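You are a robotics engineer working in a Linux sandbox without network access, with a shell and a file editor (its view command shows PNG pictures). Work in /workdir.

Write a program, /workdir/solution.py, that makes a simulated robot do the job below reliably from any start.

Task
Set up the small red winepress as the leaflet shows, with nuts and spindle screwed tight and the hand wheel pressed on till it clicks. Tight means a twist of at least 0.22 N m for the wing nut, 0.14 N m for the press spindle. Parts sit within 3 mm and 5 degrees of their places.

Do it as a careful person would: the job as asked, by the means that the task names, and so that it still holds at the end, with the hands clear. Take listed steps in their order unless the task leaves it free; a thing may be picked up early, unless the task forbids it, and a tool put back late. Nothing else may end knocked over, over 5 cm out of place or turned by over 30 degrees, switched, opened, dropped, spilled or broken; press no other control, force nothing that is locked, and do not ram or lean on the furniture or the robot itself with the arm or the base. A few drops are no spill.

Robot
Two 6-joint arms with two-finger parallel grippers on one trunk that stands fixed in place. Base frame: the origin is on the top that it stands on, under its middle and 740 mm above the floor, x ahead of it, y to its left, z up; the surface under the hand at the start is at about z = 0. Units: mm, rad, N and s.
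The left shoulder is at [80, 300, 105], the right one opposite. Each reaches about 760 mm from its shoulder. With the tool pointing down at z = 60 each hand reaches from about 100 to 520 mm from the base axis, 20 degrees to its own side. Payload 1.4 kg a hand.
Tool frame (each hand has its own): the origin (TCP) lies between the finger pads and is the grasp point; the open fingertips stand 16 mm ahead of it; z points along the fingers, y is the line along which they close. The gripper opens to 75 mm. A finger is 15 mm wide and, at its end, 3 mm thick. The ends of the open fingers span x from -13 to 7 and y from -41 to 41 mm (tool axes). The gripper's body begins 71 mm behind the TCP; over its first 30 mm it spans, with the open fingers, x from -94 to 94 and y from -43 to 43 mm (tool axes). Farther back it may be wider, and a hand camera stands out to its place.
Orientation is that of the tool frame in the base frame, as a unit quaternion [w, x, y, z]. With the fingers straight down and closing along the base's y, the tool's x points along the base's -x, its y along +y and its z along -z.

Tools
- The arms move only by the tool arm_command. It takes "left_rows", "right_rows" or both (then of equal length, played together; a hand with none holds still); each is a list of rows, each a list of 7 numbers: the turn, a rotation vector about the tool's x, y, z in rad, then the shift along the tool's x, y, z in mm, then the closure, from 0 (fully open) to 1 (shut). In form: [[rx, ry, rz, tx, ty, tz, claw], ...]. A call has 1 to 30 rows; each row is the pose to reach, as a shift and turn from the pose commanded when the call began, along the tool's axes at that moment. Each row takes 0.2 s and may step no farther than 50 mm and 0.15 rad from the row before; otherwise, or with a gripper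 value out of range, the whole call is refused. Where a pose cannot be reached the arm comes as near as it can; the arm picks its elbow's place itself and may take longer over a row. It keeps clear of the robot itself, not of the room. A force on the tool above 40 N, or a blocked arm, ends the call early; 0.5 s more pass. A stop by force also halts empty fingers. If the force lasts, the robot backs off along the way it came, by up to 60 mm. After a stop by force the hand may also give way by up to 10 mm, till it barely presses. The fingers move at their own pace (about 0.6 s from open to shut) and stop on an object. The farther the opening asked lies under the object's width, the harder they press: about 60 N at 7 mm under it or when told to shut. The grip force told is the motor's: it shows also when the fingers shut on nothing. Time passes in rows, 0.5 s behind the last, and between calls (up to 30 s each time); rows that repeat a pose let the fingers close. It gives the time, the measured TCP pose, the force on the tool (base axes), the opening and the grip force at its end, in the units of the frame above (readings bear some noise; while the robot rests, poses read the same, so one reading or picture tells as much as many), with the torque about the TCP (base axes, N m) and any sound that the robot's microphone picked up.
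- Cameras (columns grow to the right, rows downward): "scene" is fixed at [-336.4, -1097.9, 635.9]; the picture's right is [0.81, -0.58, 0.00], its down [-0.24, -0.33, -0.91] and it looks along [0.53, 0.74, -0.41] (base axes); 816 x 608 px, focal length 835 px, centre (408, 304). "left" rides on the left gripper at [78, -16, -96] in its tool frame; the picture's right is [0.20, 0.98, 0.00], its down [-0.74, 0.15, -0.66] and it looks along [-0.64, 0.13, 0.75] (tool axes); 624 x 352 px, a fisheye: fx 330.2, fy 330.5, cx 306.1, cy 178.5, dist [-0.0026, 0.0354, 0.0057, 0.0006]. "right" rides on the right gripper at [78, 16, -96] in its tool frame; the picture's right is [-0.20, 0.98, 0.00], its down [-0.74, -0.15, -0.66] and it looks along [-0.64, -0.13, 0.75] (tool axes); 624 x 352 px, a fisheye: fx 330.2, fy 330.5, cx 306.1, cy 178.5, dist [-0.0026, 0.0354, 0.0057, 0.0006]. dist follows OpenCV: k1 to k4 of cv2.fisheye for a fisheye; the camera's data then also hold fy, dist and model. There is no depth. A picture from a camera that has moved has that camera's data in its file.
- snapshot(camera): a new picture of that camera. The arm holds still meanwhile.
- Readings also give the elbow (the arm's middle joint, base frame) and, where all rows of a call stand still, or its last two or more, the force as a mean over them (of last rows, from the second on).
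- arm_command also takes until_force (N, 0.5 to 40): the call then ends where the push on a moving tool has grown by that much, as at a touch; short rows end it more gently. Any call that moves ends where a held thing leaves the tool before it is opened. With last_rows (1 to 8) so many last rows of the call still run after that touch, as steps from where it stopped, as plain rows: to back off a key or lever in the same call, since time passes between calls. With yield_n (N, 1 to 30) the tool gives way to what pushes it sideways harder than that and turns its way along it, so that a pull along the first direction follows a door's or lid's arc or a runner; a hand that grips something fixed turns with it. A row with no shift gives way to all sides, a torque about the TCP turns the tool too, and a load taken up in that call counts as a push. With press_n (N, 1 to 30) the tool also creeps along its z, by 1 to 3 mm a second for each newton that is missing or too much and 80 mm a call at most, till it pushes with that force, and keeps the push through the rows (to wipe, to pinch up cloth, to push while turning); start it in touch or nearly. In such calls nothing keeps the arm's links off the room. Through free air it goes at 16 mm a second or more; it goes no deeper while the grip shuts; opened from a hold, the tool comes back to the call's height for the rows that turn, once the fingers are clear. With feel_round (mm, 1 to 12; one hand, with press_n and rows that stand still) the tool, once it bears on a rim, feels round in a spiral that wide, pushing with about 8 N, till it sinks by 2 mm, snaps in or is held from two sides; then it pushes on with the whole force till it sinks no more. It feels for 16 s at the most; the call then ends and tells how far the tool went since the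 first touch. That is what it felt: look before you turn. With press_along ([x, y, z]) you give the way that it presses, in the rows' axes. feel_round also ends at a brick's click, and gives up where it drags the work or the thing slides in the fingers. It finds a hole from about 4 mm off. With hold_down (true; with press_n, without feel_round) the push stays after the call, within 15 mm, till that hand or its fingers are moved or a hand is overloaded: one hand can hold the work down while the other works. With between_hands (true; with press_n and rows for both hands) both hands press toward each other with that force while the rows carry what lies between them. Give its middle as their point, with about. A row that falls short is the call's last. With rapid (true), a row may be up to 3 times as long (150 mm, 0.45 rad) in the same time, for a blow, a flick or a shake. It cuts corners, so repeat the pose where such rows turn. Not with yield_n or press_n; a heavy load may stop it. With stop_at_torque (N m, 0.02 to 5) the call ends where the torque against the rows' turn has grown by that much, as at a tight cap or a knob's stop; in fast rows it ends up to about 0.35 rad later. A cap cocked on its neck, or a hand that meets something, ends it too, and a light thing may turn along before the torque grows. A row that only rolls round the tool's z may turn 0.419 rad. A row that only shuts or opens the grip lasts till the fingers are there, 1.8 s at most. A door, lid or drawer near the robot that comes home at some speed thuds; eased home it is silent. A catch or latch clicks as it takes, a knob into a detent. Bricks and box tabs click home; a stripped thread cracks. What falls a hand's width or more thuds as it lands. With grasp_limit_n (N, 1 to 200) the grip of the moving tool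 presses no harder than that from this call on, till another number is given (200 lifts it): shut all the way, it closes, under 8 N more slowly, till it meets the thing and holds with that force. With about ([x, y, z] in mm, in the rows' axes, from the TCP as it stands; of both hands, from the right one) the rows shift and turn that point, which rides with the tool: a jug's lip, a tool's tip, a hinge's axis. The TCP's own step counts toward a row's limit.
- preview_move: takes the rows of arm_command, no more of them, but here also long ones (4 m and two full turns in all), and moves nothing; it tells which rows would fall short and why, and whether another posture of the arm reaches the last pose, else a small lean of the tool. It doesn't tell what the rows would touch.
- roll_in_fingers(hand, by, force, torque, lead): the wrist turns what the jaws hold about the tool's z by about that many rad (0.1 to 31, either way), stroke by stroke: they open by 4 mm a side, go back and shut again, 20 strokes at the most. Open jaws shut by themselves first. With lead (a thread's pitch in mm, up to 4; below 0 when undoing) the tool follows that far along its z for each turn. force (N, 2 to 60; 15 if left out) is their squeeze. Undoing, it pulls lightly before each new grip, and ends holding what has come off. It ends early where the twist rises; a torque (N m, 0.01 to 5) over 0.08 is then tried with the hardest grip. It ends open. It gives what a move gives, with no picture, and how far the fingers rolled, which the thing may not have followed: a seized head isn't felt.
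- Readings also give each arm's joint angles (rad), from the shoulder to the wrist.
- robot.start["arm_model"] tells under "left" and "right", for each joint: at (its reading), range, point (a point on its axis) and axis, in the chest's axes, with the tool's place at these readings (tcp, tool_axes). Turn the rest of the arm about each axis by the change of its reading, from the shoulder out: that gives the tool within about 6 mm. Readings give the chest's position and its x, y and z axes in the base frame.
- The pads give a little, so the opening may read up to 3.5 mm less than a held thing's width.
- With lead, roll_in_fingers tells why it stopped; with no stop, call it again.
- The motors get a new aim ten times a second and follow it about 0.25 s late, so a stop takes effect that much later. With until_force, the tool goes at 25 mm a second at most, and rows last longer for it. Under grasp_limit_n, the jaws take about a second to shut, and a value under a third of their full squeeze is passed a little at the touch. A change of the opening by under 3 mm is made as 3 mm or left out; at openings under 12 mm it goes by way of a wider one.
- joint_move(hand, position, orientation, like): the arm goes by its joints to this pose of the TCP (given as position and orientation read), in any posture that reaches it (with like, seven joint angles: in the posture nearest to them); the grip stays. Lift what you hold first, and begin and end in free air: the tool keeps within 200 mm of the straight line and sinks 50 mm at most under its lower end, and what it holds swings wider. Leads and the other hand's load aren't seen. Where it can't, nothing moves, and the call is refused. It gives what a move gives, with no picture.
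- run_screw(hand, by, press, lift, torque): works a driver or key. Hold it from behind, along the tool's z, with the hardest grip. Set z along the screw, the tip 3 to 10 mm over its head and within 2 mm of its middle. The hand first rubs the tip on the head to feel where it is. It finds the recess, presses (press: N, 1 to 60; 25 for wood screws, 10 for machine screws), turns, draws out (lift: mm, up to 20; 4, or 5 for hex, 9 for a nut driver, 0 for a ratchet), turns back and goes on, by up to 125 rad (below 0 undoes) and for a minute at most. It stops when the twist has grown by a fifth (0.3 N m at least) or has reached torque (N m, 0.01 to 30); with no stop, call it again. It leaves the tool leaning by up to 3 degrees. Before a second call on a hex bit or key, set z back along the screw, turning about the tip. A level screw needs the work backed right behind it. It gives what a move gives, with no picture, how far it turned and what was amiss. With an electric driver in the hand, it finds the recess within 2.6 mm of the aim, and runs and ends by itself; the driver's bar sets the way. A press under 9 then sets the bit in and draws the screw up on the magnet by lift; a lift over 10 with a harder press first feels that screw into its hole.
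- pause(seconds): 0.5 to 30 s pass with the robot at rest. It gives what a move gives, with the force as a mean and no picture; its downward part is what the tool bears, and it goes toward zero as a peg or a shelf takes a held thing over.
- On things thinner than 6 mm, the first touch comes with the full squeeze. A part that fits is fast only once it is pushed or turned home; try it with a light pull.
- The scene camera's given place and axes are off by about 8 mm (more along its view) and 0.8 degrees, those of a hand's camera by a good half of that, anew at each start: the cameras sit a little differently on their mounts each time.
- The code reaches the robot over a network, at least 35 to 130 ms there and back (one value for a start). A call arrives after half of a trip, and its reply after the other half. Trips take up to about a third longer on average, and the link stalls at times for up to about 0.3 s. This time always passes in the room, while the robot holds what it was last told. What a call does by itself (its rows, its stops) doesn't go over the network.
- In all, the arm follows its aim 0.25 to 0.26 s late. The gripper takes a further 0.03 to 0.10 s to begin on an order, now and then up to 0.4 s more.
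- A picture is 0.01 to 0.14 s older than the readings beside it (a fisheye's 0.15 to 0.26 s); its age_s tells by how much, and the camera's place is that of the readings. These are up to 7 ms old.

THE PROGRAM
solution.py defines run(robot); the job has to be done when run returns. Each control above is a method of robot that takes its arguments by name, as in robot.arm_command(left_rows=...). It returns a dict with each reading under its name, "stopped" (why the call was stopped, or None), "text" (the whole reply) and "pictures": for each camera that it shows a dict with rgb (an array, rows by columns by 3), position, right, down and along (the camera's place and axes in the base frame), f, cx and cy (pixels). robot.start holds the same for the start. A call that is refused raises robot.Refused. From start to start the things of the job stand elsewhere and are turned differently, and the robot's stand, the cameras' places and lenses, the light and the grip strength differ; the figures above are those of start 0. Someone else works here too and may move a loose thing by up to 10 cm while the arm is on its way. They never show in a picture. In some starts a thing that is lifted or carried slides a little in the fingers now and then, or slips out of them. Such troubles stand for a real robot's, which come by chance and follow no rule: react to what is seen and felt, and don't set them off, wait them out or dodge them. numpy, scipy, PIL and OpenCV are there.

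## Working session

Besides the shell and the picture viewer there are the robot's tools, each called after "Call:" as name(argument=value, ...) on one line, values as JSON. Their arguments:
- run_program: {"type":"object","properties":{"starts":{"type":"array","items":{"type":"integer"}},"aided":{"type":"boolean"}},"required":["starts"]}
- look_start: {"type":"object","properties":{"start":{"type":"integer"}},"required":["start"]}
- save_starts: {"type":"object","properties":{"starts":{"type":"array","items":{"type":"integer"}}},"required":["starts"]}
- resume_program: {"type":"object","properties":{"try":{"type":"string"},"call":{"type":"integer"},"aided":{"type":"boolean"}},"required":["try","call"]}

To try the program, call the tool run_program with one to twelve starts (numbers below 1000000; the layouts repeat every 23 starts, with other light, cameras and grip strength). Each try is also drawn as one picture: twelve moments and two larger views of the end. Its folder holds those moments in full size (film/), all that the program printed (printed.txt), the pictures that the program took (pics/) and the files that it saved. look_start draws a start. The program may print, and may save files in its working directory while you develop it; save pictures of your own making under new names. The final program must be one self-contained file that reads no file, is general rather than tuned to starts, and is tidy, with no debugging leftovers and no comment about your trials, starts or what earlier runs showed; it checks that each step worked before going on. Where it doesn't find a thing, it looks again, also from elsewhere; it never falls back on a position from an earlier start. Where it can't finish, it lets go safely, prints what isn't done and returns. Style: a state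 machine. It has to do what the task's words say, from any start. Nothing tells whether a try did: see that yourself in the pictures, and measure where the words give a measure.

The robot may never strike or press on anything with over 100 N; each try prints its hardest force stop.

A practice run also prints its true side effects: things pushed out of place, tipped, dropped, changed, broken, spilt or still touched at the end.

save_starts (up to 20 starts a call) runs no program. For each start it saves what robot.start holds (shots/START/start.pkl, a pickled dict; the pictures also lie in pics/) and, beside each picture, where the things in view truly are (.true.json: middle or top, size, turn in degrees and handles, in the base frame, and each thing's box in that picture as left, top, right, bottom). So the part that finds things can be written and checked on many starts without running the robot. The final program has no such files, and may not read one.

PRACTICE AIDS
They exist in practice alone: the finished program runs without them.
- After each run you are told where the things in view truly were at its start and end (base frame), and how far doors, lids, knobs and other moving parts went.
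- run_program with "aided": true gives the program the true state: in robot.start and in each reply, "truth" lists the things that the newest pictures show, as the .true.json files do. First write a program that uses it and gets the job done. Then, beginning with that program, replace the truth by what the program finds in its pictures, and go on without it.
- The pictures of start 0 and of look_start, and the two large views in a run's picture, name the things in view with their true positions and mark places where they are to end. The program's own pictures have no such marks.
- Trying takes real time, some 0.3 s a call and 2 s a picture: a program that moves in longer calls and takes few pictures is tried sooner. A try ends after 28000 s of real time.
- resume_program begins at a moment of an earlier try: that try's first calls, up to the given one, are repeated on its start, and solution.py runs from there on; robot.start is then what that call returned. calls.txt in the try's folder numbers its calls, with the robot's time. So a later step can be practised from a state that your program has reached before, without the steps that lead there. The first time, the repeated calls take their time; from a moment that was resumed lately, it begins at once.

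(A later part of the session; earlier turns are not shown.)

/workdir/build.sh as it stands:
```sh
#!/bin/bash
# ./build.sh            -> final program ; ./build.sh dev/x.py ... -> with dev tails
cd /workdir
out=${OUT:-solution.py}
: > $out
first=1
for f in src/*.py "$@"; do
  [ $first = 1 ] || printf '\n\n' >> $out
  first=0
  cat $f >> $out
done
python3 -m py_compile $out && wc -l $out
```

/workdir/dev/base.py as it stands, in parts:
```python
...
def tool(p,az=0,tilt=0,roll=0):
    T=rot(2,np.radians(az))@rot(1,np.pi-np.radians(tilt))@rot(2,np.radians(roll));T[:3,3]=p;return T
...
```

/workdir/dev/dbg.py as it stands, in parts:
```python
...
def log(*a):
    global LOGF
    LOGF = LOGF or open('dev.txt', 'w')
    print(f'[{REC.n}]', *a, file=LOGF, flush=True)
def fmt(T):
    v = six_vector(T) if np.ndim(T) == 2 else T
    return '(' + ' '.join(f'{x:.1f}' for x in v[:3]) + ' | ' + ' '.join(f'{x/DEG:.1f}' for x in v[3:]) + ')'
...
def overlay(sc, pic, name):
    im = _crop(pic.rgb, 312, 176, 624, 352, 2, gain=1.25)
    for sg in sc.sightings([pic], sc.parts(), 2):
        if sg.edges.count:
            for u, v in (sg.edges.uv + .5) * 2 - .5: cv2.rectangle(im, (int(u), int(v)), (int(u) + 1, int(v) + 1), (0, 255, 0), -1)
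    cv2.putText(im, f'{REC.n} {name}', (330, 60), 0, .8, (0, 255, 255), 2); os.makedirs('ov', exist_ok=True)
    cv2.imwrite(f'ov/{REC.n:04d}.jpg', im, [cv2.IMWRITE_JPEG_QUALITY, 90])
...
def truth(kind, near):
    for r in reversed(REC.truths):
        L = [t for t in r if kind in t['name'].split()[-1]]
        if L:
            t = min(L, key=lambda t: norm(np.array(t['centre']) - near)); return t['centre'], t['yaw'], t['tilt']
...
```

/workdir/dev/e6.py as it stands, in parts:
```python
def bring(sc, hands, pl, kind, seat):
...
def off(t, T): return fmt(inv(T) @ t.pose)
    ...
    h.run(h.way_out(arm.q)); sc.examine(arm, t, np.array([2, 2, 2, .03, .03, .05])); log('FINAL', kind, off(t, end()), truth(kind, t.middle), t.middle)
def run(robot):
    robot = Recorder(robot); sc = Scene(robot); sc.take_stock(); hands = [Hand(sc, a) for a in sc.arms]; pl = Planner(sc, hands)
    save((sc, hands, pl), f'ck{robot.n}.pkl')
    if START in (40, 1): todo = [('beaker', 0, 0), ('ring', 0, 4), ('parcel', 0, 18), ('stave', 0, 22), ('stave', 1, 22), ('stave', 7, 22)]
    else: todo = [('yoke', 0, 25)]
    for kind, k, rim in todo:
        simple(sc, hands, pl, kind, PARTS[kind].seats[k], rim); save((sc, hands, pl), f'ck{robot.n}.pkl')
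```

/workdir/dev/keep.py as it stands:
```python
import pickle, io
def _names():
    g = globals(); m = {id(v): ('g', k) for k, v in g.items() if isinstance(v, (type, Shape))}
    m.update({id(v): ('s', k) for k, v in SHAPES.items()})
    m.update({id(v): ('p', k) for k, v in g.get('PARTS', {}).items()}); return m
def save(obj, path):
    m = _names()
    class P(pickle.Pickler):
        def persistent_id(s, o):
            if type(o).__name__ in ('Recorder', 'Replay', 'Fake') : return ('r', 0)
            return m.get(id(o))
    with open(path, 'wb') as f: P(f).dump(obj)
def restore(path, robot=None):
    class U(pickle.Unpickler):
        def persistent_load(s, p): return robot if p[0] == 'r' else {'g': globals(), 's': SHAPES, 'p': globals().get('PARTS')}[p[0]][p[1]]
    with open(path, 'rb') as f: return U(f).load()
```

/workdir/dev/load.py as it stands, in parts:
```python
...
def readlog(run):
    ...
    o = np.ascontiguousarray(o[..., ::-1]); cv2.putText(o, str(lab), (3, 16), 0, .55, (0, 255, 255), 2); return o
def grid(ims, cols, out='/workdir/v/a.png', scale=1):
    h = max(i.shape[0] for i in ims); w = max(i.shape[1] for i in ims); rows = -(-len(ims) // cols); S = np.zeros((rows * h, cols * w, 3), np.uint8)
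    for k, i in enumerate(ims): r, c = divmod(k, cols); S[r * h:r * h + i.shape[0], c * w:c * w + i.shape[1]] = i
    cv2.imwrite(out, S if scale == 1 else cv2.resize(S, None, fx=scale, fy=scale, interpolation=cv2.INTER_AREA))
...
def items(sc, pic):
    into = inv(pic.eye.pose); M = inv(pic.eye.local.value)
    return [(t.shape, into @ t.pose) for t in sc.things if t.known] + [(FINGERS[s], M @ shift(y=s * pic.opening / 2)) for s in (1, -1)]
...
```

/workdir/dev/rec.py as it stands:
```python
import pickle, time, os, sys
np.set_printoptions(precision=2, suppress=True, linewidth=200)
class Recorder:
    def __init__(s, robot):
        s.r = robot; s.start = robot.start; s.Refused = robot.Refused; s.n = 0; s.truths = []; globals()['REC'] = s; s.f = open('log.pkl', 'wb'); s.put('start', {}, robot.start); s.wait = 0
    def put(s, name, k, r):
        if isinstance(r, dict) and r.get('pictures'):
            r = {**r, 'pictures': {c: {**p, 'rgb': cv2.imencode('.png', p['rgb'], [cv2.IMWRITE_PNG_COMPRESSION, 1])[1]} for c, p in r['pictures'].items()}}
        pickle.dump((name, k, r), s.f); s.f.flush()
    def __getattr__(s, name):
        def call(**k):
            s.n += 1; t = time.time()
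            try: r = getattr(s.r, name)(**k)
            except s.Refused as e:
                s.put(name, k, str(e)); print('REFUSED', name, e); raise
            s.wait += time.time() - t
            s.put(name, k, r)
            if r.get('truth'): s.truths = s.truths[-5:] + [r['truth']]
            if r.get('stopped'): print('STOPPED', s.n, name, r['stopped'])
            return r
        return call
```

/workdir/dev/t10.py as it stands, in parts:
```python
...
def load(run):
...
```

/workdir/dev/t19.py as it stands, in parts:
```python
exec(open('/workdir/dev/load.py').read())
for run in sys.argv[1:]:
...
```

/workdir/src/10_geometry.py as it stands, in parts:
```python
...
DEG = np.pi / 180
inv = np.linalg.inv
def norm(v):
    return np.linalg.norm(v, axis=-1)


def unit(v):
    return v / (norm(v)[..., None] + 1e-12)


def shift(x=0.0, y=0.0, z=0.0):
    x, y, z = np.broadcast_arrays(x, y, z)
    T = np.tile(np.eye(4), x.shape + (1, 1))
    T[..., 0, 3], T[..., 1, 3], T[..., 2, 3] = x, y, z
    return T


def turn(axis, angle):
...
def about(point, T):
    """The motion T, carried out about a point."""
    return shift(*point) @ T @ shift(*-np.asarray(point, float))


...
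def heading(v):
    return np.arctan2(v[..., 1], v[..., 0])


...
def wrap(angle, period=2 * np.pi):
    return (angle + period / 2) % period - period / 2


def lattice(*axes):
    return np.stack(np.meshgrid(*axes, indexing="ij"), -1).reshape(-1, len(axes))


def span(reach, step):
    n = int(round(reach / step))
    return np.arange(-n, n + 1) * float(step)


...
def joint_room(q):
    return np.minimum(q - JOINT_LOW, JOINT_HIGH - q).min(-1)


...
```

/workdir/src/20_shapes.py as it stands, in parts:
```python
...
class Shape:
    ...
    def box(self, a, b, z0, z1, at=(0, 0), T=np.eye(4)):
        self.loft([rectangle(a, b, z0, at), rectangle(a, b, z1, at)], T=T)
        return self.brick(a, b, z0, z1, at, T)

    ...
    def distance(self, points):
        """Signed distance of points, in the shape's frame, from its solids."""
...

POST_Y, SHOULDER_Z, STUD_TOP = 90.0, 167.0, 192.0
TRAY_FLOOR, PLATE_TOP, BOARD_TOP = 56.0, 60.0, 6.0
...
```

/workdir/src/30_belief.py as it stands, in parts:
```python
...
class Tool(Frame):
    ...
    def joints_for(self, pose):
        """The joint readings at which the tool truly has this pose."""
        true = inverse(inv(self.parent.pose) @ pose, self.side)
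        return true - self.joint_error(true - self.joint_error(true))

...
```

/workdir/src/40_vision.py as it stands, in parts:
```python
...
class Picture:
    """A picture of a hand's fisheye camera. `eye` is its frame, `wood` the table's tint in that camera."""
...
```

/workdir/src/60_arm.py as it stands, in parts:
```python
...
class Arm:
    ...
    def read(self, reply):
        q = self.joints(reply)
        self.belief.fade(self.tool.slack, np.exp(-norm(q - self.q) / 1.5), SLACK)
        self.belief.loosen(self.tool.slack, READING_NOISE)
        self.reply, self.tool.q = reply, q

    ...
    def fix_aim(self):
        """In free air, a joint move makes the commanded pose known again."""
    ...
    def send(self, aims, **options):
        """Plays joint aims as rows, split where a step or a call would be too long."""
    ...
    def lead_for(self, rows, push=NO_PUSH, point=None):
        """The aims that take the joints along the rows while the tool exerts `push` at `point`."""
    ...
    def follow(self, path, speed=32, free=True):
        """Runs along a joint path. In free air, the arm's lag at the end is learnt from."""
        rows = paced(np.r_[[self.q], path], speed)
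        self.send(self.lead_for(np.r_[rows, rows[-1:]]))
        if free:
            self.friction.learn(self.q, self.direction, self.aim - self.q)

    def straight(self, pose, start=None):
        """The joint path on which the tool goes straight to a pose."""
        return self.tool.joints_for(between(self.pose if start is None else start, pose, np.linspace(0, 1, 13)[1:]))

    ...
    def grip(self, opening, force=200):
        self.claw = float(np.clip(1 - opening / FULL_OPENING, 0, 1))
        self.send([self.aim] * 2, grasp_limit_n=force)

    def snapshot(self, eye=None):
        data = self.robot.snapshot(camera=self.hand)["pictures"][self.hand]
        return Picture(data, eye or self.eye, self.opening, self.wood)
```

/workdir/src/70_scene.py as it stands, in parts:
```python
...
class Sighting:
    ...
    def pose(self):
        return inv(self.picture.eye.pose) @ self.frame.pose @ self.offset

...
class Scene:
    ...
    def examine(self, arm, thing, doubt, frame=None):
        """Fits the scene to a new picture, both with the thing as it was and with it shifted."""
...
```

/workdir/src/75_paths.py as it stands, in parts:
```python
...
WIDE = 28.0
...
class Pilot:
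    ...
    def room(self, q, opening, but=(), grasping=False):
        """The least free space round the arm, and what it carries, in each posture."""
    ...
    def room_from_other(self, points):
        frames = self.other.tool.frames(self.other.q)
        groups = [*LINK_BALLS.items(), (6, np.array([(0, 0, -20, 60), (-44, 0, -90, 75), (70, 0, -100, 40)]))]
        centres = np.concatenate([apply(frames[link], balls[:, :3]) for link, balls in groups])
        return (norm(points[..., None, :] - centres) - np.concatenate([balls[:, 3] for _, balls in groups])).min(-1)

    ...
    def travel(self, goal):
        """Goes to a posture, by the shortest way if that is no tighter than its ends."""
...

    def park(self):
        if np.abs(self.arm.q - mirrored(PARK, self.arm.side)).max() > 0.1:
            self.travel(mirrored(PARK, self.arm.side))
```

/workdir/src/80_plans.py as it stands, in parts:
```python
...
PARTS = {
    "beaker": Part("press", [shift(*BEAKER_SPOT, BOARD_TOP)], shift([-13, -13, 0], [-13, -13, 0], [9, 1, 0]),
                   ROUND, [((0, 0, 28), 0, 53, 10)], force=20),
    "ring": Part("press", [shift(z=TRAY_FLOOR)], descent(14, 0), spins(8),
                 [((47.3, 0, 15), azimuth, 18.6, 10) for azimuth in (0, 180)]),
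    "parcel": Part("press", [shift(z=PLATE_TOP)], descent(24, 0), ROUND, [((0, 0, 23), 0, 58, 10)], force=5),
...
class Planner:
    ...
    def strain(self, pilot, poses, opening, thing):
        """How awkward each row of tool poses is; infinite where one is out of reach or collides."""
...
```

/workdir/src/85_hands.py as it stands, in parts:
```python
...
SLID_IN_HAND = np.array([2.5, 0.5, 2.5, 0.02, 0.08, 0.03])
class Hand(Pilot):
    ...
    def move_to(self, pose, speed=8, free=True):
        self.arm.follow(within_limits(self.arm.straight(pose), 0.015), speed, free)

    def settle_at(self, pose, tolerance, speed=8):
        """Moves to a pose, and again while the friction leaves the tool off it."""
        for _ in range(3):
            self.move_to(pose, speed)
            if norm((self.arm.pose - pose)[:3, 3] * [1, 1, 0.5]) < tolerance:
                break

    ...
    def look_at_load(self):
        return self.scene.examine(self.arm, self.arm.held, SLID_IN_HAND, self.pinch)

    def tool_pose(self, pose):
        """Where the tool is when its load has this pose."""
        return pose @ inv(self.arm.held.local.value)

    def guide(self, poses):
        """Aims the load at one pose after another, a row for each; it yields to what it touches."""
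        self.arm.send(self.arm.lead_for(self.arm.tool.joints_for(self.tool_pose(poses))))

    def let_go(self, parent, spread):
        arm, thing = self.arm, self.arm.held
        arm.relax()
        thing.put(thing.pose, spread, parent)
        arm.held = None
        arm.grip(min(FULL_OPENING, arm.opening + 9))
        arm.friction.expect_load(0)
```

```bash
cd /workdir; python3 - <<'EOF'
def sub(f,a,b,n=1):
    s=open(f).read(); assert s.count(a)>=1,(f,a); open(f,'w').write(s.replace(a,b,n))
f='src/75_paths.py'
sub(f,'''    def park(self):''','''    def viewpoint(self, point, distance, pitch, unlike=()):
        """A free posture whose camera sees a point from about `pitch` above, unlike the given directions."""
        arm = self.arm
        azimuth, down, roll, extra = lattice(span(180, 20)[1:], pitch + span(15, 15), span(180, 20)[1:], (0, 60, 140)).T
        sights = shift(*point) @ turn(2, azimuth * DEG) @ turn(1, (90 + down) * DEG) @ shift(z=-distance - extra)
        q = arm.tool.joints_for(sights @ turn(2, roll * DEG) @ turn(0, -0.27) @ inv(arm.eye.local.value))
        cost = 0.3 * norm(q - arm.q) + np.abs(down - pitch) / 30 + extra / 50
        for direction in unlike:
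            cost += 3 * np.abs(sights[:, :3, 2] @ direction) ** 2
        order = [k for k in np.argsort(cost) if joint_room(q[k]) > 0.08]
        for chosen in np.array_split(np.array(order[:300], int), 10) if len(order) >= 10 else ():
            lines = np.linspace(sights[chosen, :3, 3], point + 45 * -sights[chosen, :3, 2], 14, axis=1)
            clear = np.minimum(self.scene.distance(lines, 10, [self.other.held]), self.room_from_other(lines) + 35)
            good = chosen[(clear.min(1) > 3) & (self.room(q[chosen], arm.opening) > WIDE - 6)]
            if len(good):
                return q[good[0]]

    def park(self):''')
sub('src/20_shapes.py','POST_Y, SHOULDER_Z, STUD_TOP = 90.0, 167.0, 192.0','POST_Y, SHOULDER_Z, STUD_TOP = 90.0, 166.3, 192.0')
s=open('dev/e6.py').read();open('dev/lib6.py','w').write(s[:s.index('def run(')])
EOF
cat >> dev/lib6.py <<'EOF'
def peek(sc, h, name):
    p = h.arm.snapshot(); overlay(sc, p, name); return p
def ft(arm): return np.array(arm.reply[arm.hand + '_force']), np.array(arm.reply[arm.hand + '_ft_torque'])
EOF
cat > dev/e7.py <<'EOF'
def run(robot):
    robot = Recorder(robot); robot.n = 71; sc, hands, pl = restore('/workdir/runs/009_start21/ck71.pkl', robot)
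    seat = PARTS['nut'].seats[0]
    h, t, base, goal = bring(sc, hands, pl, 'nut', seat); arm = h.arm; o = [x for x in hands if x is not h][0]
    end = lambda: shift(z=-11) @ goal()[1]
    q = o.viewpoint(t.middle - [0, 0, 12], 200, 15, [unit(t.middle - arm.eye.pose[:3, 3])]); log('view', q)
    if q is not None: o.travel(q); sc.examine(o.arm, t, SLID_IN_HAND, h.pinch)
    h.settle_at(h.tool_pose(shift(z=14) @ end()), 0.4, 3); h.look_at_load(); sc.examine(o.arm, t, SLID_IN_HAND / 3, h.pinch); log('near', off(t, end()))
    h.settle_at(h.tool_pose(shift(z=13) @ end()), 0.4, 3); log('near', off(t, end()))
    save((sc, hands, pl, h, t, end()), f'ck{robot.n}.pkl')
    h.guide(shift(z=np.linspace(13, 2, 8)) @ end()); log('down', off(t, end()), *ft(arm)); peek(sc, o, 'down'); log(truth('nut', t.middle))
    h.guide(shift(z=2) @ end() @ turn(2, np.linspace(0, -90, 18) * DEG)); log('turned', off(t, end()), *ft(arm), arm.reply['text'][-200:]); peek(sc, o, 'turned'); log(truth('nut', t.middle))
    save((sc, hands, pl, h, t, end()), f'ck{robot.n}.pkl')
    h.guide(shift(z=np.linspace(4, 19, 8)) @ end() @ turn(2, -90 * DEG)); log('pull', off(t, end()), *ft(arm)); peek(sc, o, 'pulled'); log(truth('nut', t.middle))
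EOF
./build.sh dev/rec.py dev/keep.py dev/dbg.py dev/lib6.py dev/e7.py; tail -2 runs/009_start21/calls.txt
```

```text
1875 solution.py
70 166.5 s arm_command
71 166.6 s snapshot
```

Call:
resume_program(try="009_start21", call=71, aided=true)

```text
start 21: the program ran to its end; ended at 219 s after 28 calls; force stops 0; side effects: tp nut1 is still touched; picture: runs/010_start21/film.png
truly, at the start (base frame, mm): juice beaker middle [498.0, -231.0, 20.0], turned 143.0 degrees; stave ring middle [136.0, -51.0, 11.0], turned 178.0 degrees; oak stave middle [255.0, 282.0, 51.0], turned -92.0 degrees; oak stave middle [253.0, 239.0, 51.0], turned -92.0 degrees; oak stave middle [252.0, 197.0, 51.0], turned -92.0 degrees; oak stave middle [250.0, 154.0, 51.0], turned -92.0 degrees; oak stave middle [313.0, 280.0, 51.0], turned -92.0 degrees; oak stave middle [311.0, 237.0, 51.0], turned -92.0 degrees; oak stave middle [310.0, 194.0, 51.0], turned -92.0 degrees; oak stave middle [308.0, 151.0, 51.0], turned -92.0 degrees; basket hoop middle [555.0, 162.0, 9.0], turned -123.0 degrees; pomace parcel middle [174.0, -362.0, 18.0], turned -114.0 degrees; oak plunger middle [369.0, -359.0, 33.0], turned -126.0 degrees; press yoke middle [412.0, 12.0, 7.0], turned -170.0 degrees; wing nut middle [468.0, -562.0, 9.0], turned -7.0 degrees; wing nut middle [209.0, -458.0, 9.0], turned -30.0 degrees
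truly, at the end (base frame, mm): juice beaker middle [498.0, -231.0, 20.0], turned 143.0 degrees; stave ring middle [136.0, -51.0, 11.0], turned 178.0 degrees; oak stave middle [255.0, 282.0, 51.0], turned -92.0 degrees; oak stave middle [253.0, 239.0, 51.0], turned -92.0 degrees; oak stave middle [252.0, 197.0, 51.0], turned -92.0 degrees; oak stave middle [250.0, 154.0, 51.0], turned -92.0 degrees; oak stave middle [313.0, 280.0, 51.0], turned -92.0 degrees; oak stave middle [311.0, 237.0, 51.0], turned -92.0 degrees; oak stave middle [310.0, 194.0, 51.0], turned -92.0 degrees; oak stave middle [308.0, 151.0, 51.0], turned -92.0 degrees; basket hoop middle [555.0, 162.0, 9.0], turned -123.0 degrees; pomace parcel middle [174.0, -362.0, 18.0], turned -114.0 degrees; oak plunger middle [369.0, -359.0, 33.0], turned -126.0 degrees; press yoke middle [353.0, -161.0, 173.0], turned -90.0 degrees; wing nut middle [468.0, -562.0, 9.0], turned -7.0 degrees; wing nut middle [353.0, -250.0, 198.0], turned 44.0 degrees
```

```bash
cd /workdir; cat runs/010_start21/dev.txt | cut -c1-330; cat > dev/ov.py <<'EOF'
import sys,glob,cv2,numpy as np
# ov.py run cols scale [x0,y0,w,h] names...
run,cols,scale,*names=sys.argv[1:];box=None
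if names and ',' in names[0]: box=list(map(int,names.pop(0).split(',')))
fs=[f'/workdir/runs/{run}/ov/{int(n):04d}.jpg' if '/' not in n else f'/workdir/runs/{n.split("/")[0]}/ov/{int(n.split("/")[1]):04d}.jpg' for n in names] or sorted(glob.glob(f'/workdir/runs/{run}/ov/*.jpg'))
ims=[]
for f in fs:
    im=cv2.imread(f)
    if box: im=im[box[1]:box[1]+box[3],box[0]:box[0]+box[2]].copy();cv2.putText(im,f[-8:-4],(5,22),0,.7,(0,255,255),2)
    ims.append(cv2.resize(im,None,fx=float(scale),fy=float(scale),interpolation=cv2.INTER_AREA))
cols=int(cols);ims+=[ims[0]*0]*(-len(ims)%cols)
cv2.imwrite('/workdir/v/a.png',np.vstack([np.hstack(ims[i:i+cols]) for i in range(0,len(ims),cols)]))
EOF
python3 dev/ov.py 010_start21 4 0.85 380,40,480,440
```

```text
[71] PLAN nut right 70.0 36.8 1.4 seat
[75]  examine nut sup 0.65 moved (-0.3 0.0 0.8 | 0.0 0.1 -0.0) tool (0.7 2.4 -0.7 | -0.5 0.2 -0.2)
[77]  examine nut sup 0.61 moved (-0.1 0.0 0.1 | 0.0 0.3 -0.0) tool (0.3 0.6 -0.3 | -0.1 0.1 0.1)
[81] taken 37.1 54.7 [0.33]
[82]  examine nut sup 0.62 moved (-0.3 0.3 0.1 | 0.0 0.3 0.1) tool (-0.4 0.3 -0.6 | -0.1 -0.1 -0.1)
[84] hover (-1.6 1.1 0.5 | -0.0 0.1 -0.6)
[85]  examine nut sup 0.60 moved (-0.0 0.4 -0.0 | -1.6 -0.3 0.9) tool (4.6 -0.5 0.1 | 0.1 0.5 0.5)
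[85] view [-0.82  0.41  1.44  0.12  0.64 -0.9 ]
[87]  examine nut sup 0.26 moved (-0.0 -0.1 0.1 | 0.1 -0.1 -1.1) tool (3.1 -0.3 -1.9 | -0.1 0.1 -0.4)
[91]  examine nut sup 0.59 moved (0.1 0.6 -0.3 | 1.2 -0.1 1.3) tool (-0.9 -0.1 -0.7 | 0.1 -0.1 -0.2)
[92]  examine nut sup 0.30 moved (-0.1 -0.9 0.3 | 0.0 -0.2 -0.5) tool (0.2 -0.3 0.0 | 0.0 -0.0 0.0)
[92] near (0.7 0.1 14.5 | 1.2 -0.2 0.9)
[93] near (-0.1 -0.0 13.4 | 0.2 0.1 0.3)
[94] down (-0.9 -1.0 12.5 | -1.3 1.8 -0.1) [-3.  -2.5  4.4] [-0.04  0.07 -0.03]
[95] ([354.0, -249.0, 203.0], 135.0, 2)
[96] turned (-2.9 1.7 8.8 | -1.3 0.8 -90.1) [-0.5 -4.1  0.4] [ 0.11 -0.13  0.24] 2]
right_elbow: [43.1, -314.2, 366.0]
right joints allow a turn about the tool's z of: [0.524, -0.175]
chest position: [0.2, 0.1, 104.9]
chest axes: [[1.0, 0.0, 0.0], [0.0, 1.0, 0.0], [0.0, 0.0, 1.0]]
[97] ([353.0, -250.0, 198.0], 45.0, 0)
[98] pull (-2.9 2.8 9.5 | 0.6 0.2 -91.1) [ 1.2 -6.2 -7.5] [ 0.23 -0.4   0.08]
[99] ([353.0, -250.0, 198.0], 44.0, 0)
```

View /workdir/v/a.png

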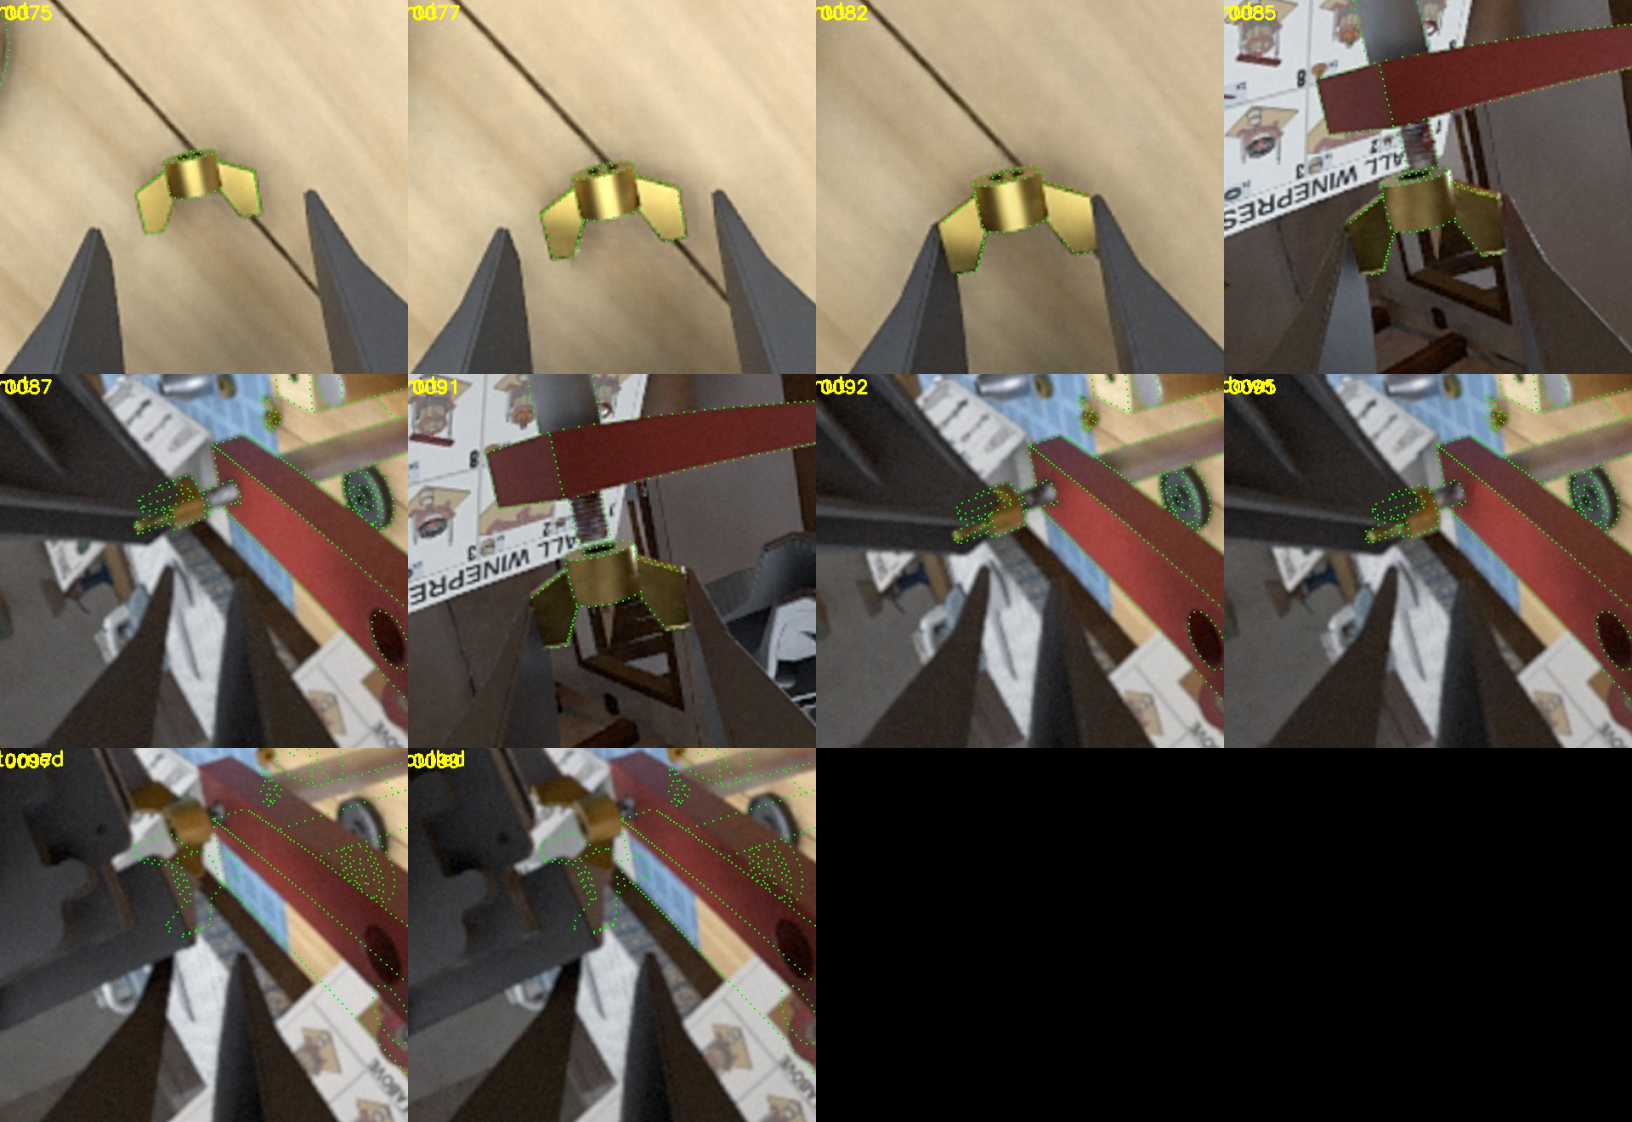

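```bash
cd /workdir; ls runs/010_start21; tail -4 runs/010_start21/calls.txt; python3 - <<'EOF'
def sub(f,a,b,n=1):
    s=open(f).read(); assert s.count(a)>=1,(f,a); open(f,'w').write(s.replace(a,b,n))
sub('src/60_arm.py','''        data = self.robot.snapshot(camera=self.hand)["pictures"][self.hand]
        return Picture(data, eye''','''        self.read(self.robot.snapshot(camera=self.hand))
        return Picture(self.reply["pictures"][self.hand], eye''')
exec(open('/workdir/dev/load.py').read())
L=list(readlog('010_start21'))
for n,k,r in L[-6:]: print(n,np.array(r['left_joint angles'])/DEG)
print(L[-2][2]['text'])
EOF
```

```text
calls.txt
ck93.pkl
ck97.pkl
dev.txt
film
film.png
log.pkl
ov
pics
printed.txt
solution.py
96 216.7 s arm_command
97 216.8 s snapshot
98 219.1 s arm_command
99 219.2 s snapshot
arm_command [46.98 23.72  0.   82.22  7.51 53.   51.39]Traceback (most recent call last):
  File "<stdin>", line 8, in <module>
KeyError: 'left_joint angles'
```

```bash
cd /workdir; python3 - <<'EOF'
exec(open('/workdir/dev/load.py').read())
L=list(readlog('010_start21'))
for n,k,r in L[-6:]: print(n,np.array(r.get('left_joint angles',[]))/DEG,list(r.keys()) if n=='snapshot' else '')
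print(L[-1][2]['text']);print(L[-2][2]['text'])
def sub(f,a,b,n=1):
    s=open(f).read(); assert s.count(a)>=1,(f,a); open(f,'w').write(s.replace(a,b,n))
sub('src/60_arm.py','''        self.read(self.robot.snapshot(camera=self.hand))
        return Picture(self.reply["pictures"][self.hand], eye''','''        data = self.robot.snapshot(camera=self.hand)["pictures"][self.hand]
        return Picture(data, eye''')
EOF
```

```text
arm_command [46.98 23.72  0.   82.22  7.51 53.   51.39] 
snapshot [] ['stopped', 'text', 'taken', 'truth', 'pictures']
arm_command [46.12 23.78  0.   82.1   6.82 55.   51.39] 
snapshot [] ['stopped', 'text', 'taken', 'truth', 'pictures']
arm_command [46.01 23.78  0.   82.1   6.47 55.12 51.39] 
snapshot [] ['stopped', 'text', 'taken', 'truth', 'pictures']
taken
t: 219.1
left_position: [349.2, -177.2, 239.3]
left_orientation: [0.163, 0.13, 0.8, -0.563]
left_force: [1.3, 2.6, -0.1]
left_ft_torque: [0.01, 0.01, 0.01]
left_opening: 15.2
left_grip_force: 0.0
left_joint angles: [0.803, 0.415, 0.0, 1.433, 0.113, 0.962, 0.897]
left_elbow: [148.0, 209.1, 347.2]
right_position: [344.0, -239.7, 206.0]
right_orientation: [0.518, 0.336, 0.757, -0.215]
right_force: [1.2, -6.2, -7.5]
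right_ft_torque: [0.23, -0.4, 0.08]
right_opening: 37.1
right_grip_force: 54.7
right_joint angles: [0.703, -0.136, 0.0, 1.887, 1.25, 2.758, 1.443]
right_elbow: [48.0, -309.9, 366.9]
right joints allow a turn about the tool's z of: [0.524, -0.349]
chest position: [0.2, 0.1, 104.9]
chest axes: [[1.0, 0.0, -0.0001], [0.0, 1.0, 0.0001], [0.0001, -0.0001, 1.0]]
```

```bash
cd /workdir; cat >> dev/lib6.py <<'EOF'
def spin_test(sc, h, t, pl, base_z, calls, R=15, depth=12):
    arm = h.arm; axis = shift(*t.pose[:2, 3], 0)
    az, pitch = lattice(span(180, 10)[1:], np.arange(15, 50, 5)).T
    G = turn(2, az * DEG) @ turn(1, np.pi - pitch * DEG) @ shift(z=-14)
    ring = shift(R * np.cos(np.arange(4) * np.pi / 2), R * np.sin(np.arange(4) * np.pi / 2), base_z + depth + 12)
    c = pl.strain(h, axis @ ring @ G[:, None], 0, t) + 3 * (pitch * DEG) ** 2; k = c.argmin(); G = G[k]; log('stir', az[k], pitch[k], c[k])
    for it in range(calls):
        a0 = heading(t.pose[:, 0]) + np.pi / 2; z = t.pose[2, 3] + depth
        at = lambda a, z: axis @ shift(R * np.cos(a), R * np.sin(a), z) @ G
        h.travel(arm.tool.joints_for(at(a0, z + 22))); 
        if it == 0: arm.grip(0)
        h.settle_at(at(a0, z + 14), 1.5); h.move_to(at(a0, z + 1), 4)
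        a = a0 - np.arange(1, 30) * 2 * np.pi / 16
        arm.send(arm.lead_for(arm.tool.joints_for(at(np.r_[a, a[-1]], z)))); log('stirred', fmt(inv(axis) @ arm.pose @ inv(G))[:22], 'aim', R * np.cos(a[-1]), R * np.sin(a[-1]), z, 'end angle', wrap(a[-1], np.pi) / DEG)
        h.move_to(shift(z=22) @ arm.pose, 6)
        t.put(about(t.middle, turn(2, a[-1] + 0.5 - heading(t.pose[:, 0]))) @ t.pose, [.2, .2, .5, .005, .005, .1], t.parent)
        sc.examine(arm, t, np.array([.3, .3, 2, .01, .01, .4])); log('nut', t.middle, heading(t.pose[:, 0]) / DEG, truth('nut', t.middle))
EOF
cat > dev/e8.py <<'EOF'
def run(robot):
    robot = Recorder(robot); robot.n = 97; sc, hands, pl, h, t, end = restore('/workdir/runs/010_start21/ck97.pkl', robot); arm = h.arm; o = [x for x in hands if x is not h][0]
    o.arm.follow(o.arm.straight(shift(0, 50, 30) @ o.arm.pose)); o.park()
    h.let_go(sc.press, [1, 1, 1, .02, .02, .03]); t.put(shift(z=7) @ end @ turn(2, -np.pi / 2), [.3, .3, 1, .01, .01, .05], sc.press); t.seated = True
    h.move_to(shift(z=22) @ arm.pose, 6); sc.examine(arm, t, np.array([.3, .3, 2, .01, .01, .1])); log('nut', t.middle, truth('nut', t.middle))
    save((sc, hands, pl, h, t, end), f'ck{robot.n}.pkl')
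    spin_test(sc, h, t, pl, t.pose[2, 3], 4)
    save((sc, hands, pl, h, t, end), f'ck{robot.n}.pkl')
EOF
./build.sh dev/rec.py dev/keep.py dev/dbg.py dev/lib6.py dev/e8.py
```

```text
1886 solution.py
```

Call:
resume_program(try="010_start21", call=97, aided=true)

```text
start 21: the program crashed; ended at 218 s after 1 calls; force stops 0; side effects: tp nut1 is still touched; picture: runs/011_start21/film.png
truly, at the start (base frame, mm): juice beaker middle [498.0, -231.0, 20.0], turned 143.0 degrees; stave ring middle [136.0, -51.0, 11.0], turned 178.0 degrees; oak stave middle [255.0, 282.0, 51.0], turned -92.0 degrees; oak stave middle [253.0, 239.0, 51.0], turned -92.0 degrees; oak stave middle [252.0, 197.0, 51.0], turned -92.0 degrees; oak stave middle [250.0, 154.0, 51.0], turned -92.0 degrees; oak stave middle [313.0, 280.0, 51.0], turned -92.0 degrees; oak stave middle [311.0, 237.0, 51.0], turned -92.0 degrees; oak stave middle [310.0, 194.0, 51.0], turned -92.0 degrees; oak stave middle [308.0, 151.0, 51.0], turned -92.0 degrees; basket hoop middle [555.0, 162.0, 9.0], turned -123.0 degrees; pomace parcel middle [174.0, -362.0, 18.0], turned -114.0 degrees; oak plunger middle [369.0, -359.0, 33.0], turned -126.0 degrees; press yoke middle [412.0, 12.0, 7.0], turned -170.0 degrees; wing nut middle [468.0, -562.0, 9.0], turned -7.0 degrees; wing nut middle [209.0, -458.0, 9.0], turned -30.0 degrees
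truly, at the end (base frame, mm): juice beaker middle [498.0, -231.0, 20.0], turned 143.0 degrees; stave ring middle [136.0, -51.0, 11.0], turned 178.0 degrees; oak stave middle [255.0, 282.0, 51.0], turned -92.0 degrees; oak stave middle [253.0, 239.0, 51.0], turned -92.0 degrees; oak stave middle [252.0, 197.0, 51.0], turned -92.0 degrees; oak stave middle [250.0, 154.0, 51.0], turned -92.0 degrees; oak stave middle [313.0, 280.0, 51.0], turned -92.0 degrees; oak stave middle [311.0, 237.0, 51.0], turned -92.0 degrees; oak stave middle [310.0, 194.0, 51.0], turned -92.0 degrees; oak stave middle [308.0, 151.0, 51.0], turned -92.0 degrees; basket hoop middle [555.0, 162.0, 9.0], turned -123.0 degrees; pomace parcel middle [174.0, -362.0, 18.0], turned -114.0 degrees; oak plunger middle [369.0, -359.0, 33.0], turned -126.0 degrees; press yoke middle [353.0, -161.0, 173.0], turned -90.0 degrees; wing nut middle [468.0, -562.0, 9.0], turned -7.0 degrees; wing nut middle [353.0, -250.0, 198.0], turned 45.0 degrees
Traceback (most recent call last):
  File "solution.py", line 1881, in run
    o.arm.follow(o.arm.straight(shift(0, 50, 30) @ o.arm.pose)); o.park()
    ~~~~~~~~~~~~^^^^^^^^^^^^^^^^^^^^^^^^^^^^^^^^^^^^^^^^^^^^^^^
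  File "solution.py", line 1170, in follow
    self.send(self.lead_for(np.r_[rows, rows[-1:]]))
    ~~~~~~~~~^^^^^^^^^^^^^^^^^^^^^^^^^^^^^^^^^^^^^^^
  File "solution.py", line 1153, in send
    raise Trouble(f"the {self.hand} arm stopped short: {reply['stopped'] or 'out of reach'}")
<run_path>.Trouble: the left arm stopped short: out of reach
```

```bash
cd /workdir; cat runs/011_start21/dev.txt | cut -c1-200; python3 dev/ov.py 011_start21 5 0.7 380,40,480,440
```

```text
cat: runs/011_start21/dev.txt: No such file or directory
Traceback (most recent call last):
  File "/workdir/dev/ov.py", line 11, in <module>
    cols=int(cols);ims+=[ims[0]*0]*(-len(ims)%cols)
                         ~~~^^^
IndexError: list index out of range
```

View /workdir/v/a.png

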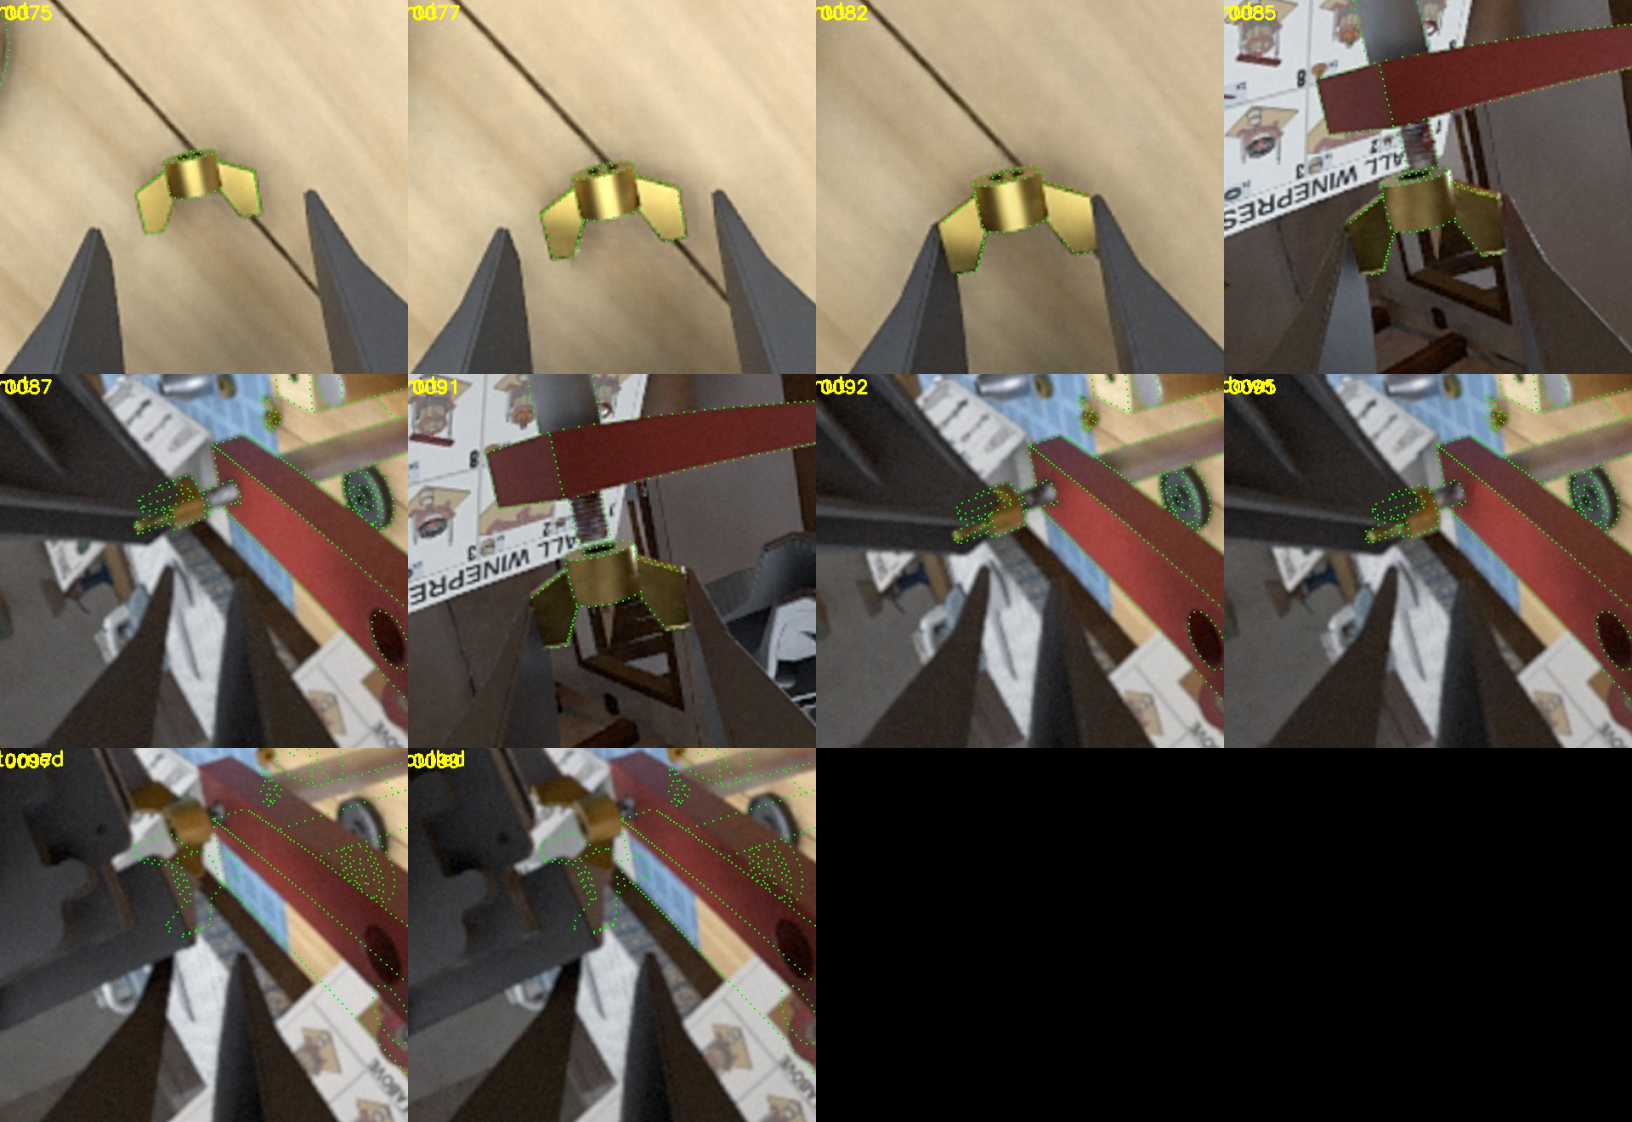

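```bash
cd /workdir; python3 - <<'EOF'
exec(open('/workdir/dev/load.py').read())
L=list(readlog('011_start21'))
r=L[-1][2];print([ (k,v) for k,v in r.items() if 'reach' in k or k=='stopped']);print(r['text'][:700])
EOF
```

```text
[('stopped', None), ('left hand out of reach, approached as far as the arm can', 'row 1 (row 1: the arm would meet the other arm; short by 13.0 mm and 0.0 rad)')]
t: 217.7
left_position: [348.4, -176.7, 238.8]
left_orientation: [0.161, 0.13, 0.801, -0.562]
left_force: [2.4, -0.6, 0.3]
left_ft_torque: [0.0, 0.01, 0.03]
left_opening: 15.2
left_grip_force: 0.1
left_joint angles: [0.803, 0.414, 0.0, 1.433, 0.12, 0.96, 0.895]
left_elbow: [148.0, 209.1, 347.0]
left hand out of reach, approached as far as the arm can: row 1 (row 1: the arm would meet the other arm; short by 13.0 mm and 0.0 rad)
right_position: [343.9, -239.6, 204.7]
right_orientation: [0.533, 0.332, 0.749, -0.211]
right_force: [1.2, -4.3, -0.3]
right_ft_torque: [0.22, 0.0, 0.08]
right_opening: 37.1
right_grip_force: 54.4
right_joint angles: [0.716, -0.155, 0.0, 1.925, 1.206, 2.786, 1.435]
ri
```

```bash
cd /workdir; python3 - <<'EOF'
s=open('dev/e8.py').read()
s=s.replace("    o.arm.follow(o.arm.straight(shift(0, 50, 30) @ o.arm.pose)); o.park()","""    try: o.arm.follow(o.arm.straight(shift(0, 70, 30) @ o.arm.pose))
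    except Trouble: o.arm.fix_aim()
    o.park()""");open('dev/e8.py','w').write(s)
EOF
./build.sh dev/rec.py dev/keep.py dev/dbg.py dev/lib6.py dev/e8.py
```

```text
1888 solution.py
```

Call:
resume_program(try="010_start21", call=97, aided=true)

```text
start 21: the program ran to its end; ended at 293 s after 32 calls; force stops 0; side effects: none; picture: runs/012_start21/film.png
truly, at the start (base frame, mm): juice beaker middle [498.0, -231.0, 20.0], turned 143.0 degrees; stave ring middle [136.0, -51.0, 11.0], turned 178.0 degrees; oak stave middle [255.0, 282.0, 51.0], turned -92.0 degrees; oak stave middle [253.0, 239.0, 51.0], turned -92.0 degrees; oak stave middle [252.0, 197.0, 51.0], turned -92.0 degrees; oak stave middle [250.0, 154.0, 51.0], turned -92.0 degrees; oak stave middle [313.0, 280.0, 51.0], turned -92.0 degrees; oak stave middle [311.0, 237.0, 51.0], turned -92.0 degrees; oak stave middle [310.0, 194.0, 51.0], turned -92.0 degrees; oak stave middle [308.0, 151.0, 51.0], turned -92.0 degrees; basket hoop middle [555.0, 162.0, 9.0], turned -123.0 degrees; pomace parcel middle [174.0, -362.0, 18.0], turned -114.0 degrees; oak plunger middle [369.0, -359.0, 33.0], turned -126.0 degrees; press yoke middle [412.0, 12.0, 7.0], turned -170.0 degrees; wing nut middle [468.0, -562.0, 9.0], turned -7.0 degrees; wing nut middle [209.0, -458.0, 9.0], turned -30.0 degrees
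truly, at the end (base frame, mm): juice beaker middle [498.0, -231.0, 20.0], turned 143.0 degrees; stave ring middle [136.0, -51.0, 11.0], turned 178.0 degrees; oak stave middle [255.0, 282.0, 51.0], turned -92.0 degrees; oak stave middle [253.0, 239.0, 51.0], turned -92.0 degrees; oak stave middle [252.0, 197.0, 51.0], turned -92.0 degrees; oak stave middle [250.0, 154.0, 51.0], turned -92.0 degrees; oak stave middle [313.0, 280.0, 51.0], turned -92.0 degrees; oak stave middle [311.0, 237.0, 51.0], turned -92.0 degrees; oak stave middle [310.0, 194.0, 51.0], turned -92.0 degrees; oak stave middle [308.0, 151.0, 51.0], turned -92.0 degrees; basket hoop middle [555.0, 162.0, 9.0], turned -123.0 degrees; pomace parcel middle [174.0, -362.0, 18.0], turned -114.0 degrees; oak plunger middle [369.0, -359.0, 33.0], turned -126.0 degrees; press yoke middle [353.0, -161.0, 173.0], turned -90.0 degrees; wing nut middle [468.0, -562.0, 9.0], turned -7.0 degrees; wing nut middle [353.0, -250.0, 198.0], turned -164.0 degrees
```

```bash
cd /workdir; cat runs/012_start21/dev.txt | cut -c1-200; python3 dev/ov.py 012_start21 5 0.6 380,40,480,440
```

```text
[104]  examine nut sup 0.71 moved (0.1 -0.2 -0.1 | -0.6 -0.2 -0.7) tool (2.3 2.6 -1.7 | -0.5 0.1 0.2)
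[104] nut [ 342.51 -250.34  198.18] ([353.0, -250.0, 198.0], 45.0, 0)
[104] stir 10.0 20.0 1.231205717413812
[109] stirred (10.5 3.4 202.2 | 2.2  aim -13.90899509347888 -5.6160355669796465 199.23411783526117 end angle 21.98738054552042
[111]  examine nut sup 0.28 moved (-0.0 -0.0 0.2 | 0.0 -0.1 5.7) tool (-0.3 0.6 -0.3 | -0.1 0.0 -0.0)
[111] nut [ 342.49 -250.26  198.34] -123.68144050457127 ([353.0, -250.0, 198.0], -13.0, 0)
[115] stirred (-15.3 -2.4 196.9 | -2 aim 12.462063420176655 8.348471435627896 199.39411222358666 end angle 33.8185594954287
[117]  examine nut sup 0.23 moved (-0.1 0.0 -0.2 | 0.0 -0.1 7.5) tool (0.1 0.8 0.1 | 0.0 0.1 -0.2)
[117] nut [ 342.45 -250.34  198.12] 69.99540599302227 ([353.0, -250.0, 198.0], -29.0, 0)
[121] stirred (0.9 -2.2 202.3 | 2.3  aim -10.134739811168282 -11.058347478711305 199.17049950137195 end angle 47.49540599302232
[123]  examine nut sup 0.64 moved (-0.1 -0.0 0.0 | 0.1 0.2 -8.7) tool (0.0 -0.1 -0.4 | 0.0 0.0 0.1)
[123] nut [ 342.41 -250.26  198.16] -112.58267703567553 ([353.0, -250.0, 198.0], -113.0, 0)
[127] stirred (-4.0 -8.8 198.2 | -4. aim 10.621895852868434 10.591285497559605 199.21066341853978 end angle 44.917322964324434
[129]  examine nut sup 0.26 moved (0.0 0.0 -0.1 | 0.1 -0.0 4.9) tool (0.1 0.2 0.2 | 0.1 0.1 -0.1)
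[129] nut [ 342.37 -250.25  198.04] 78.4912229423231 ([353.0, -250.0, 198.0], -164.0, 0)
```

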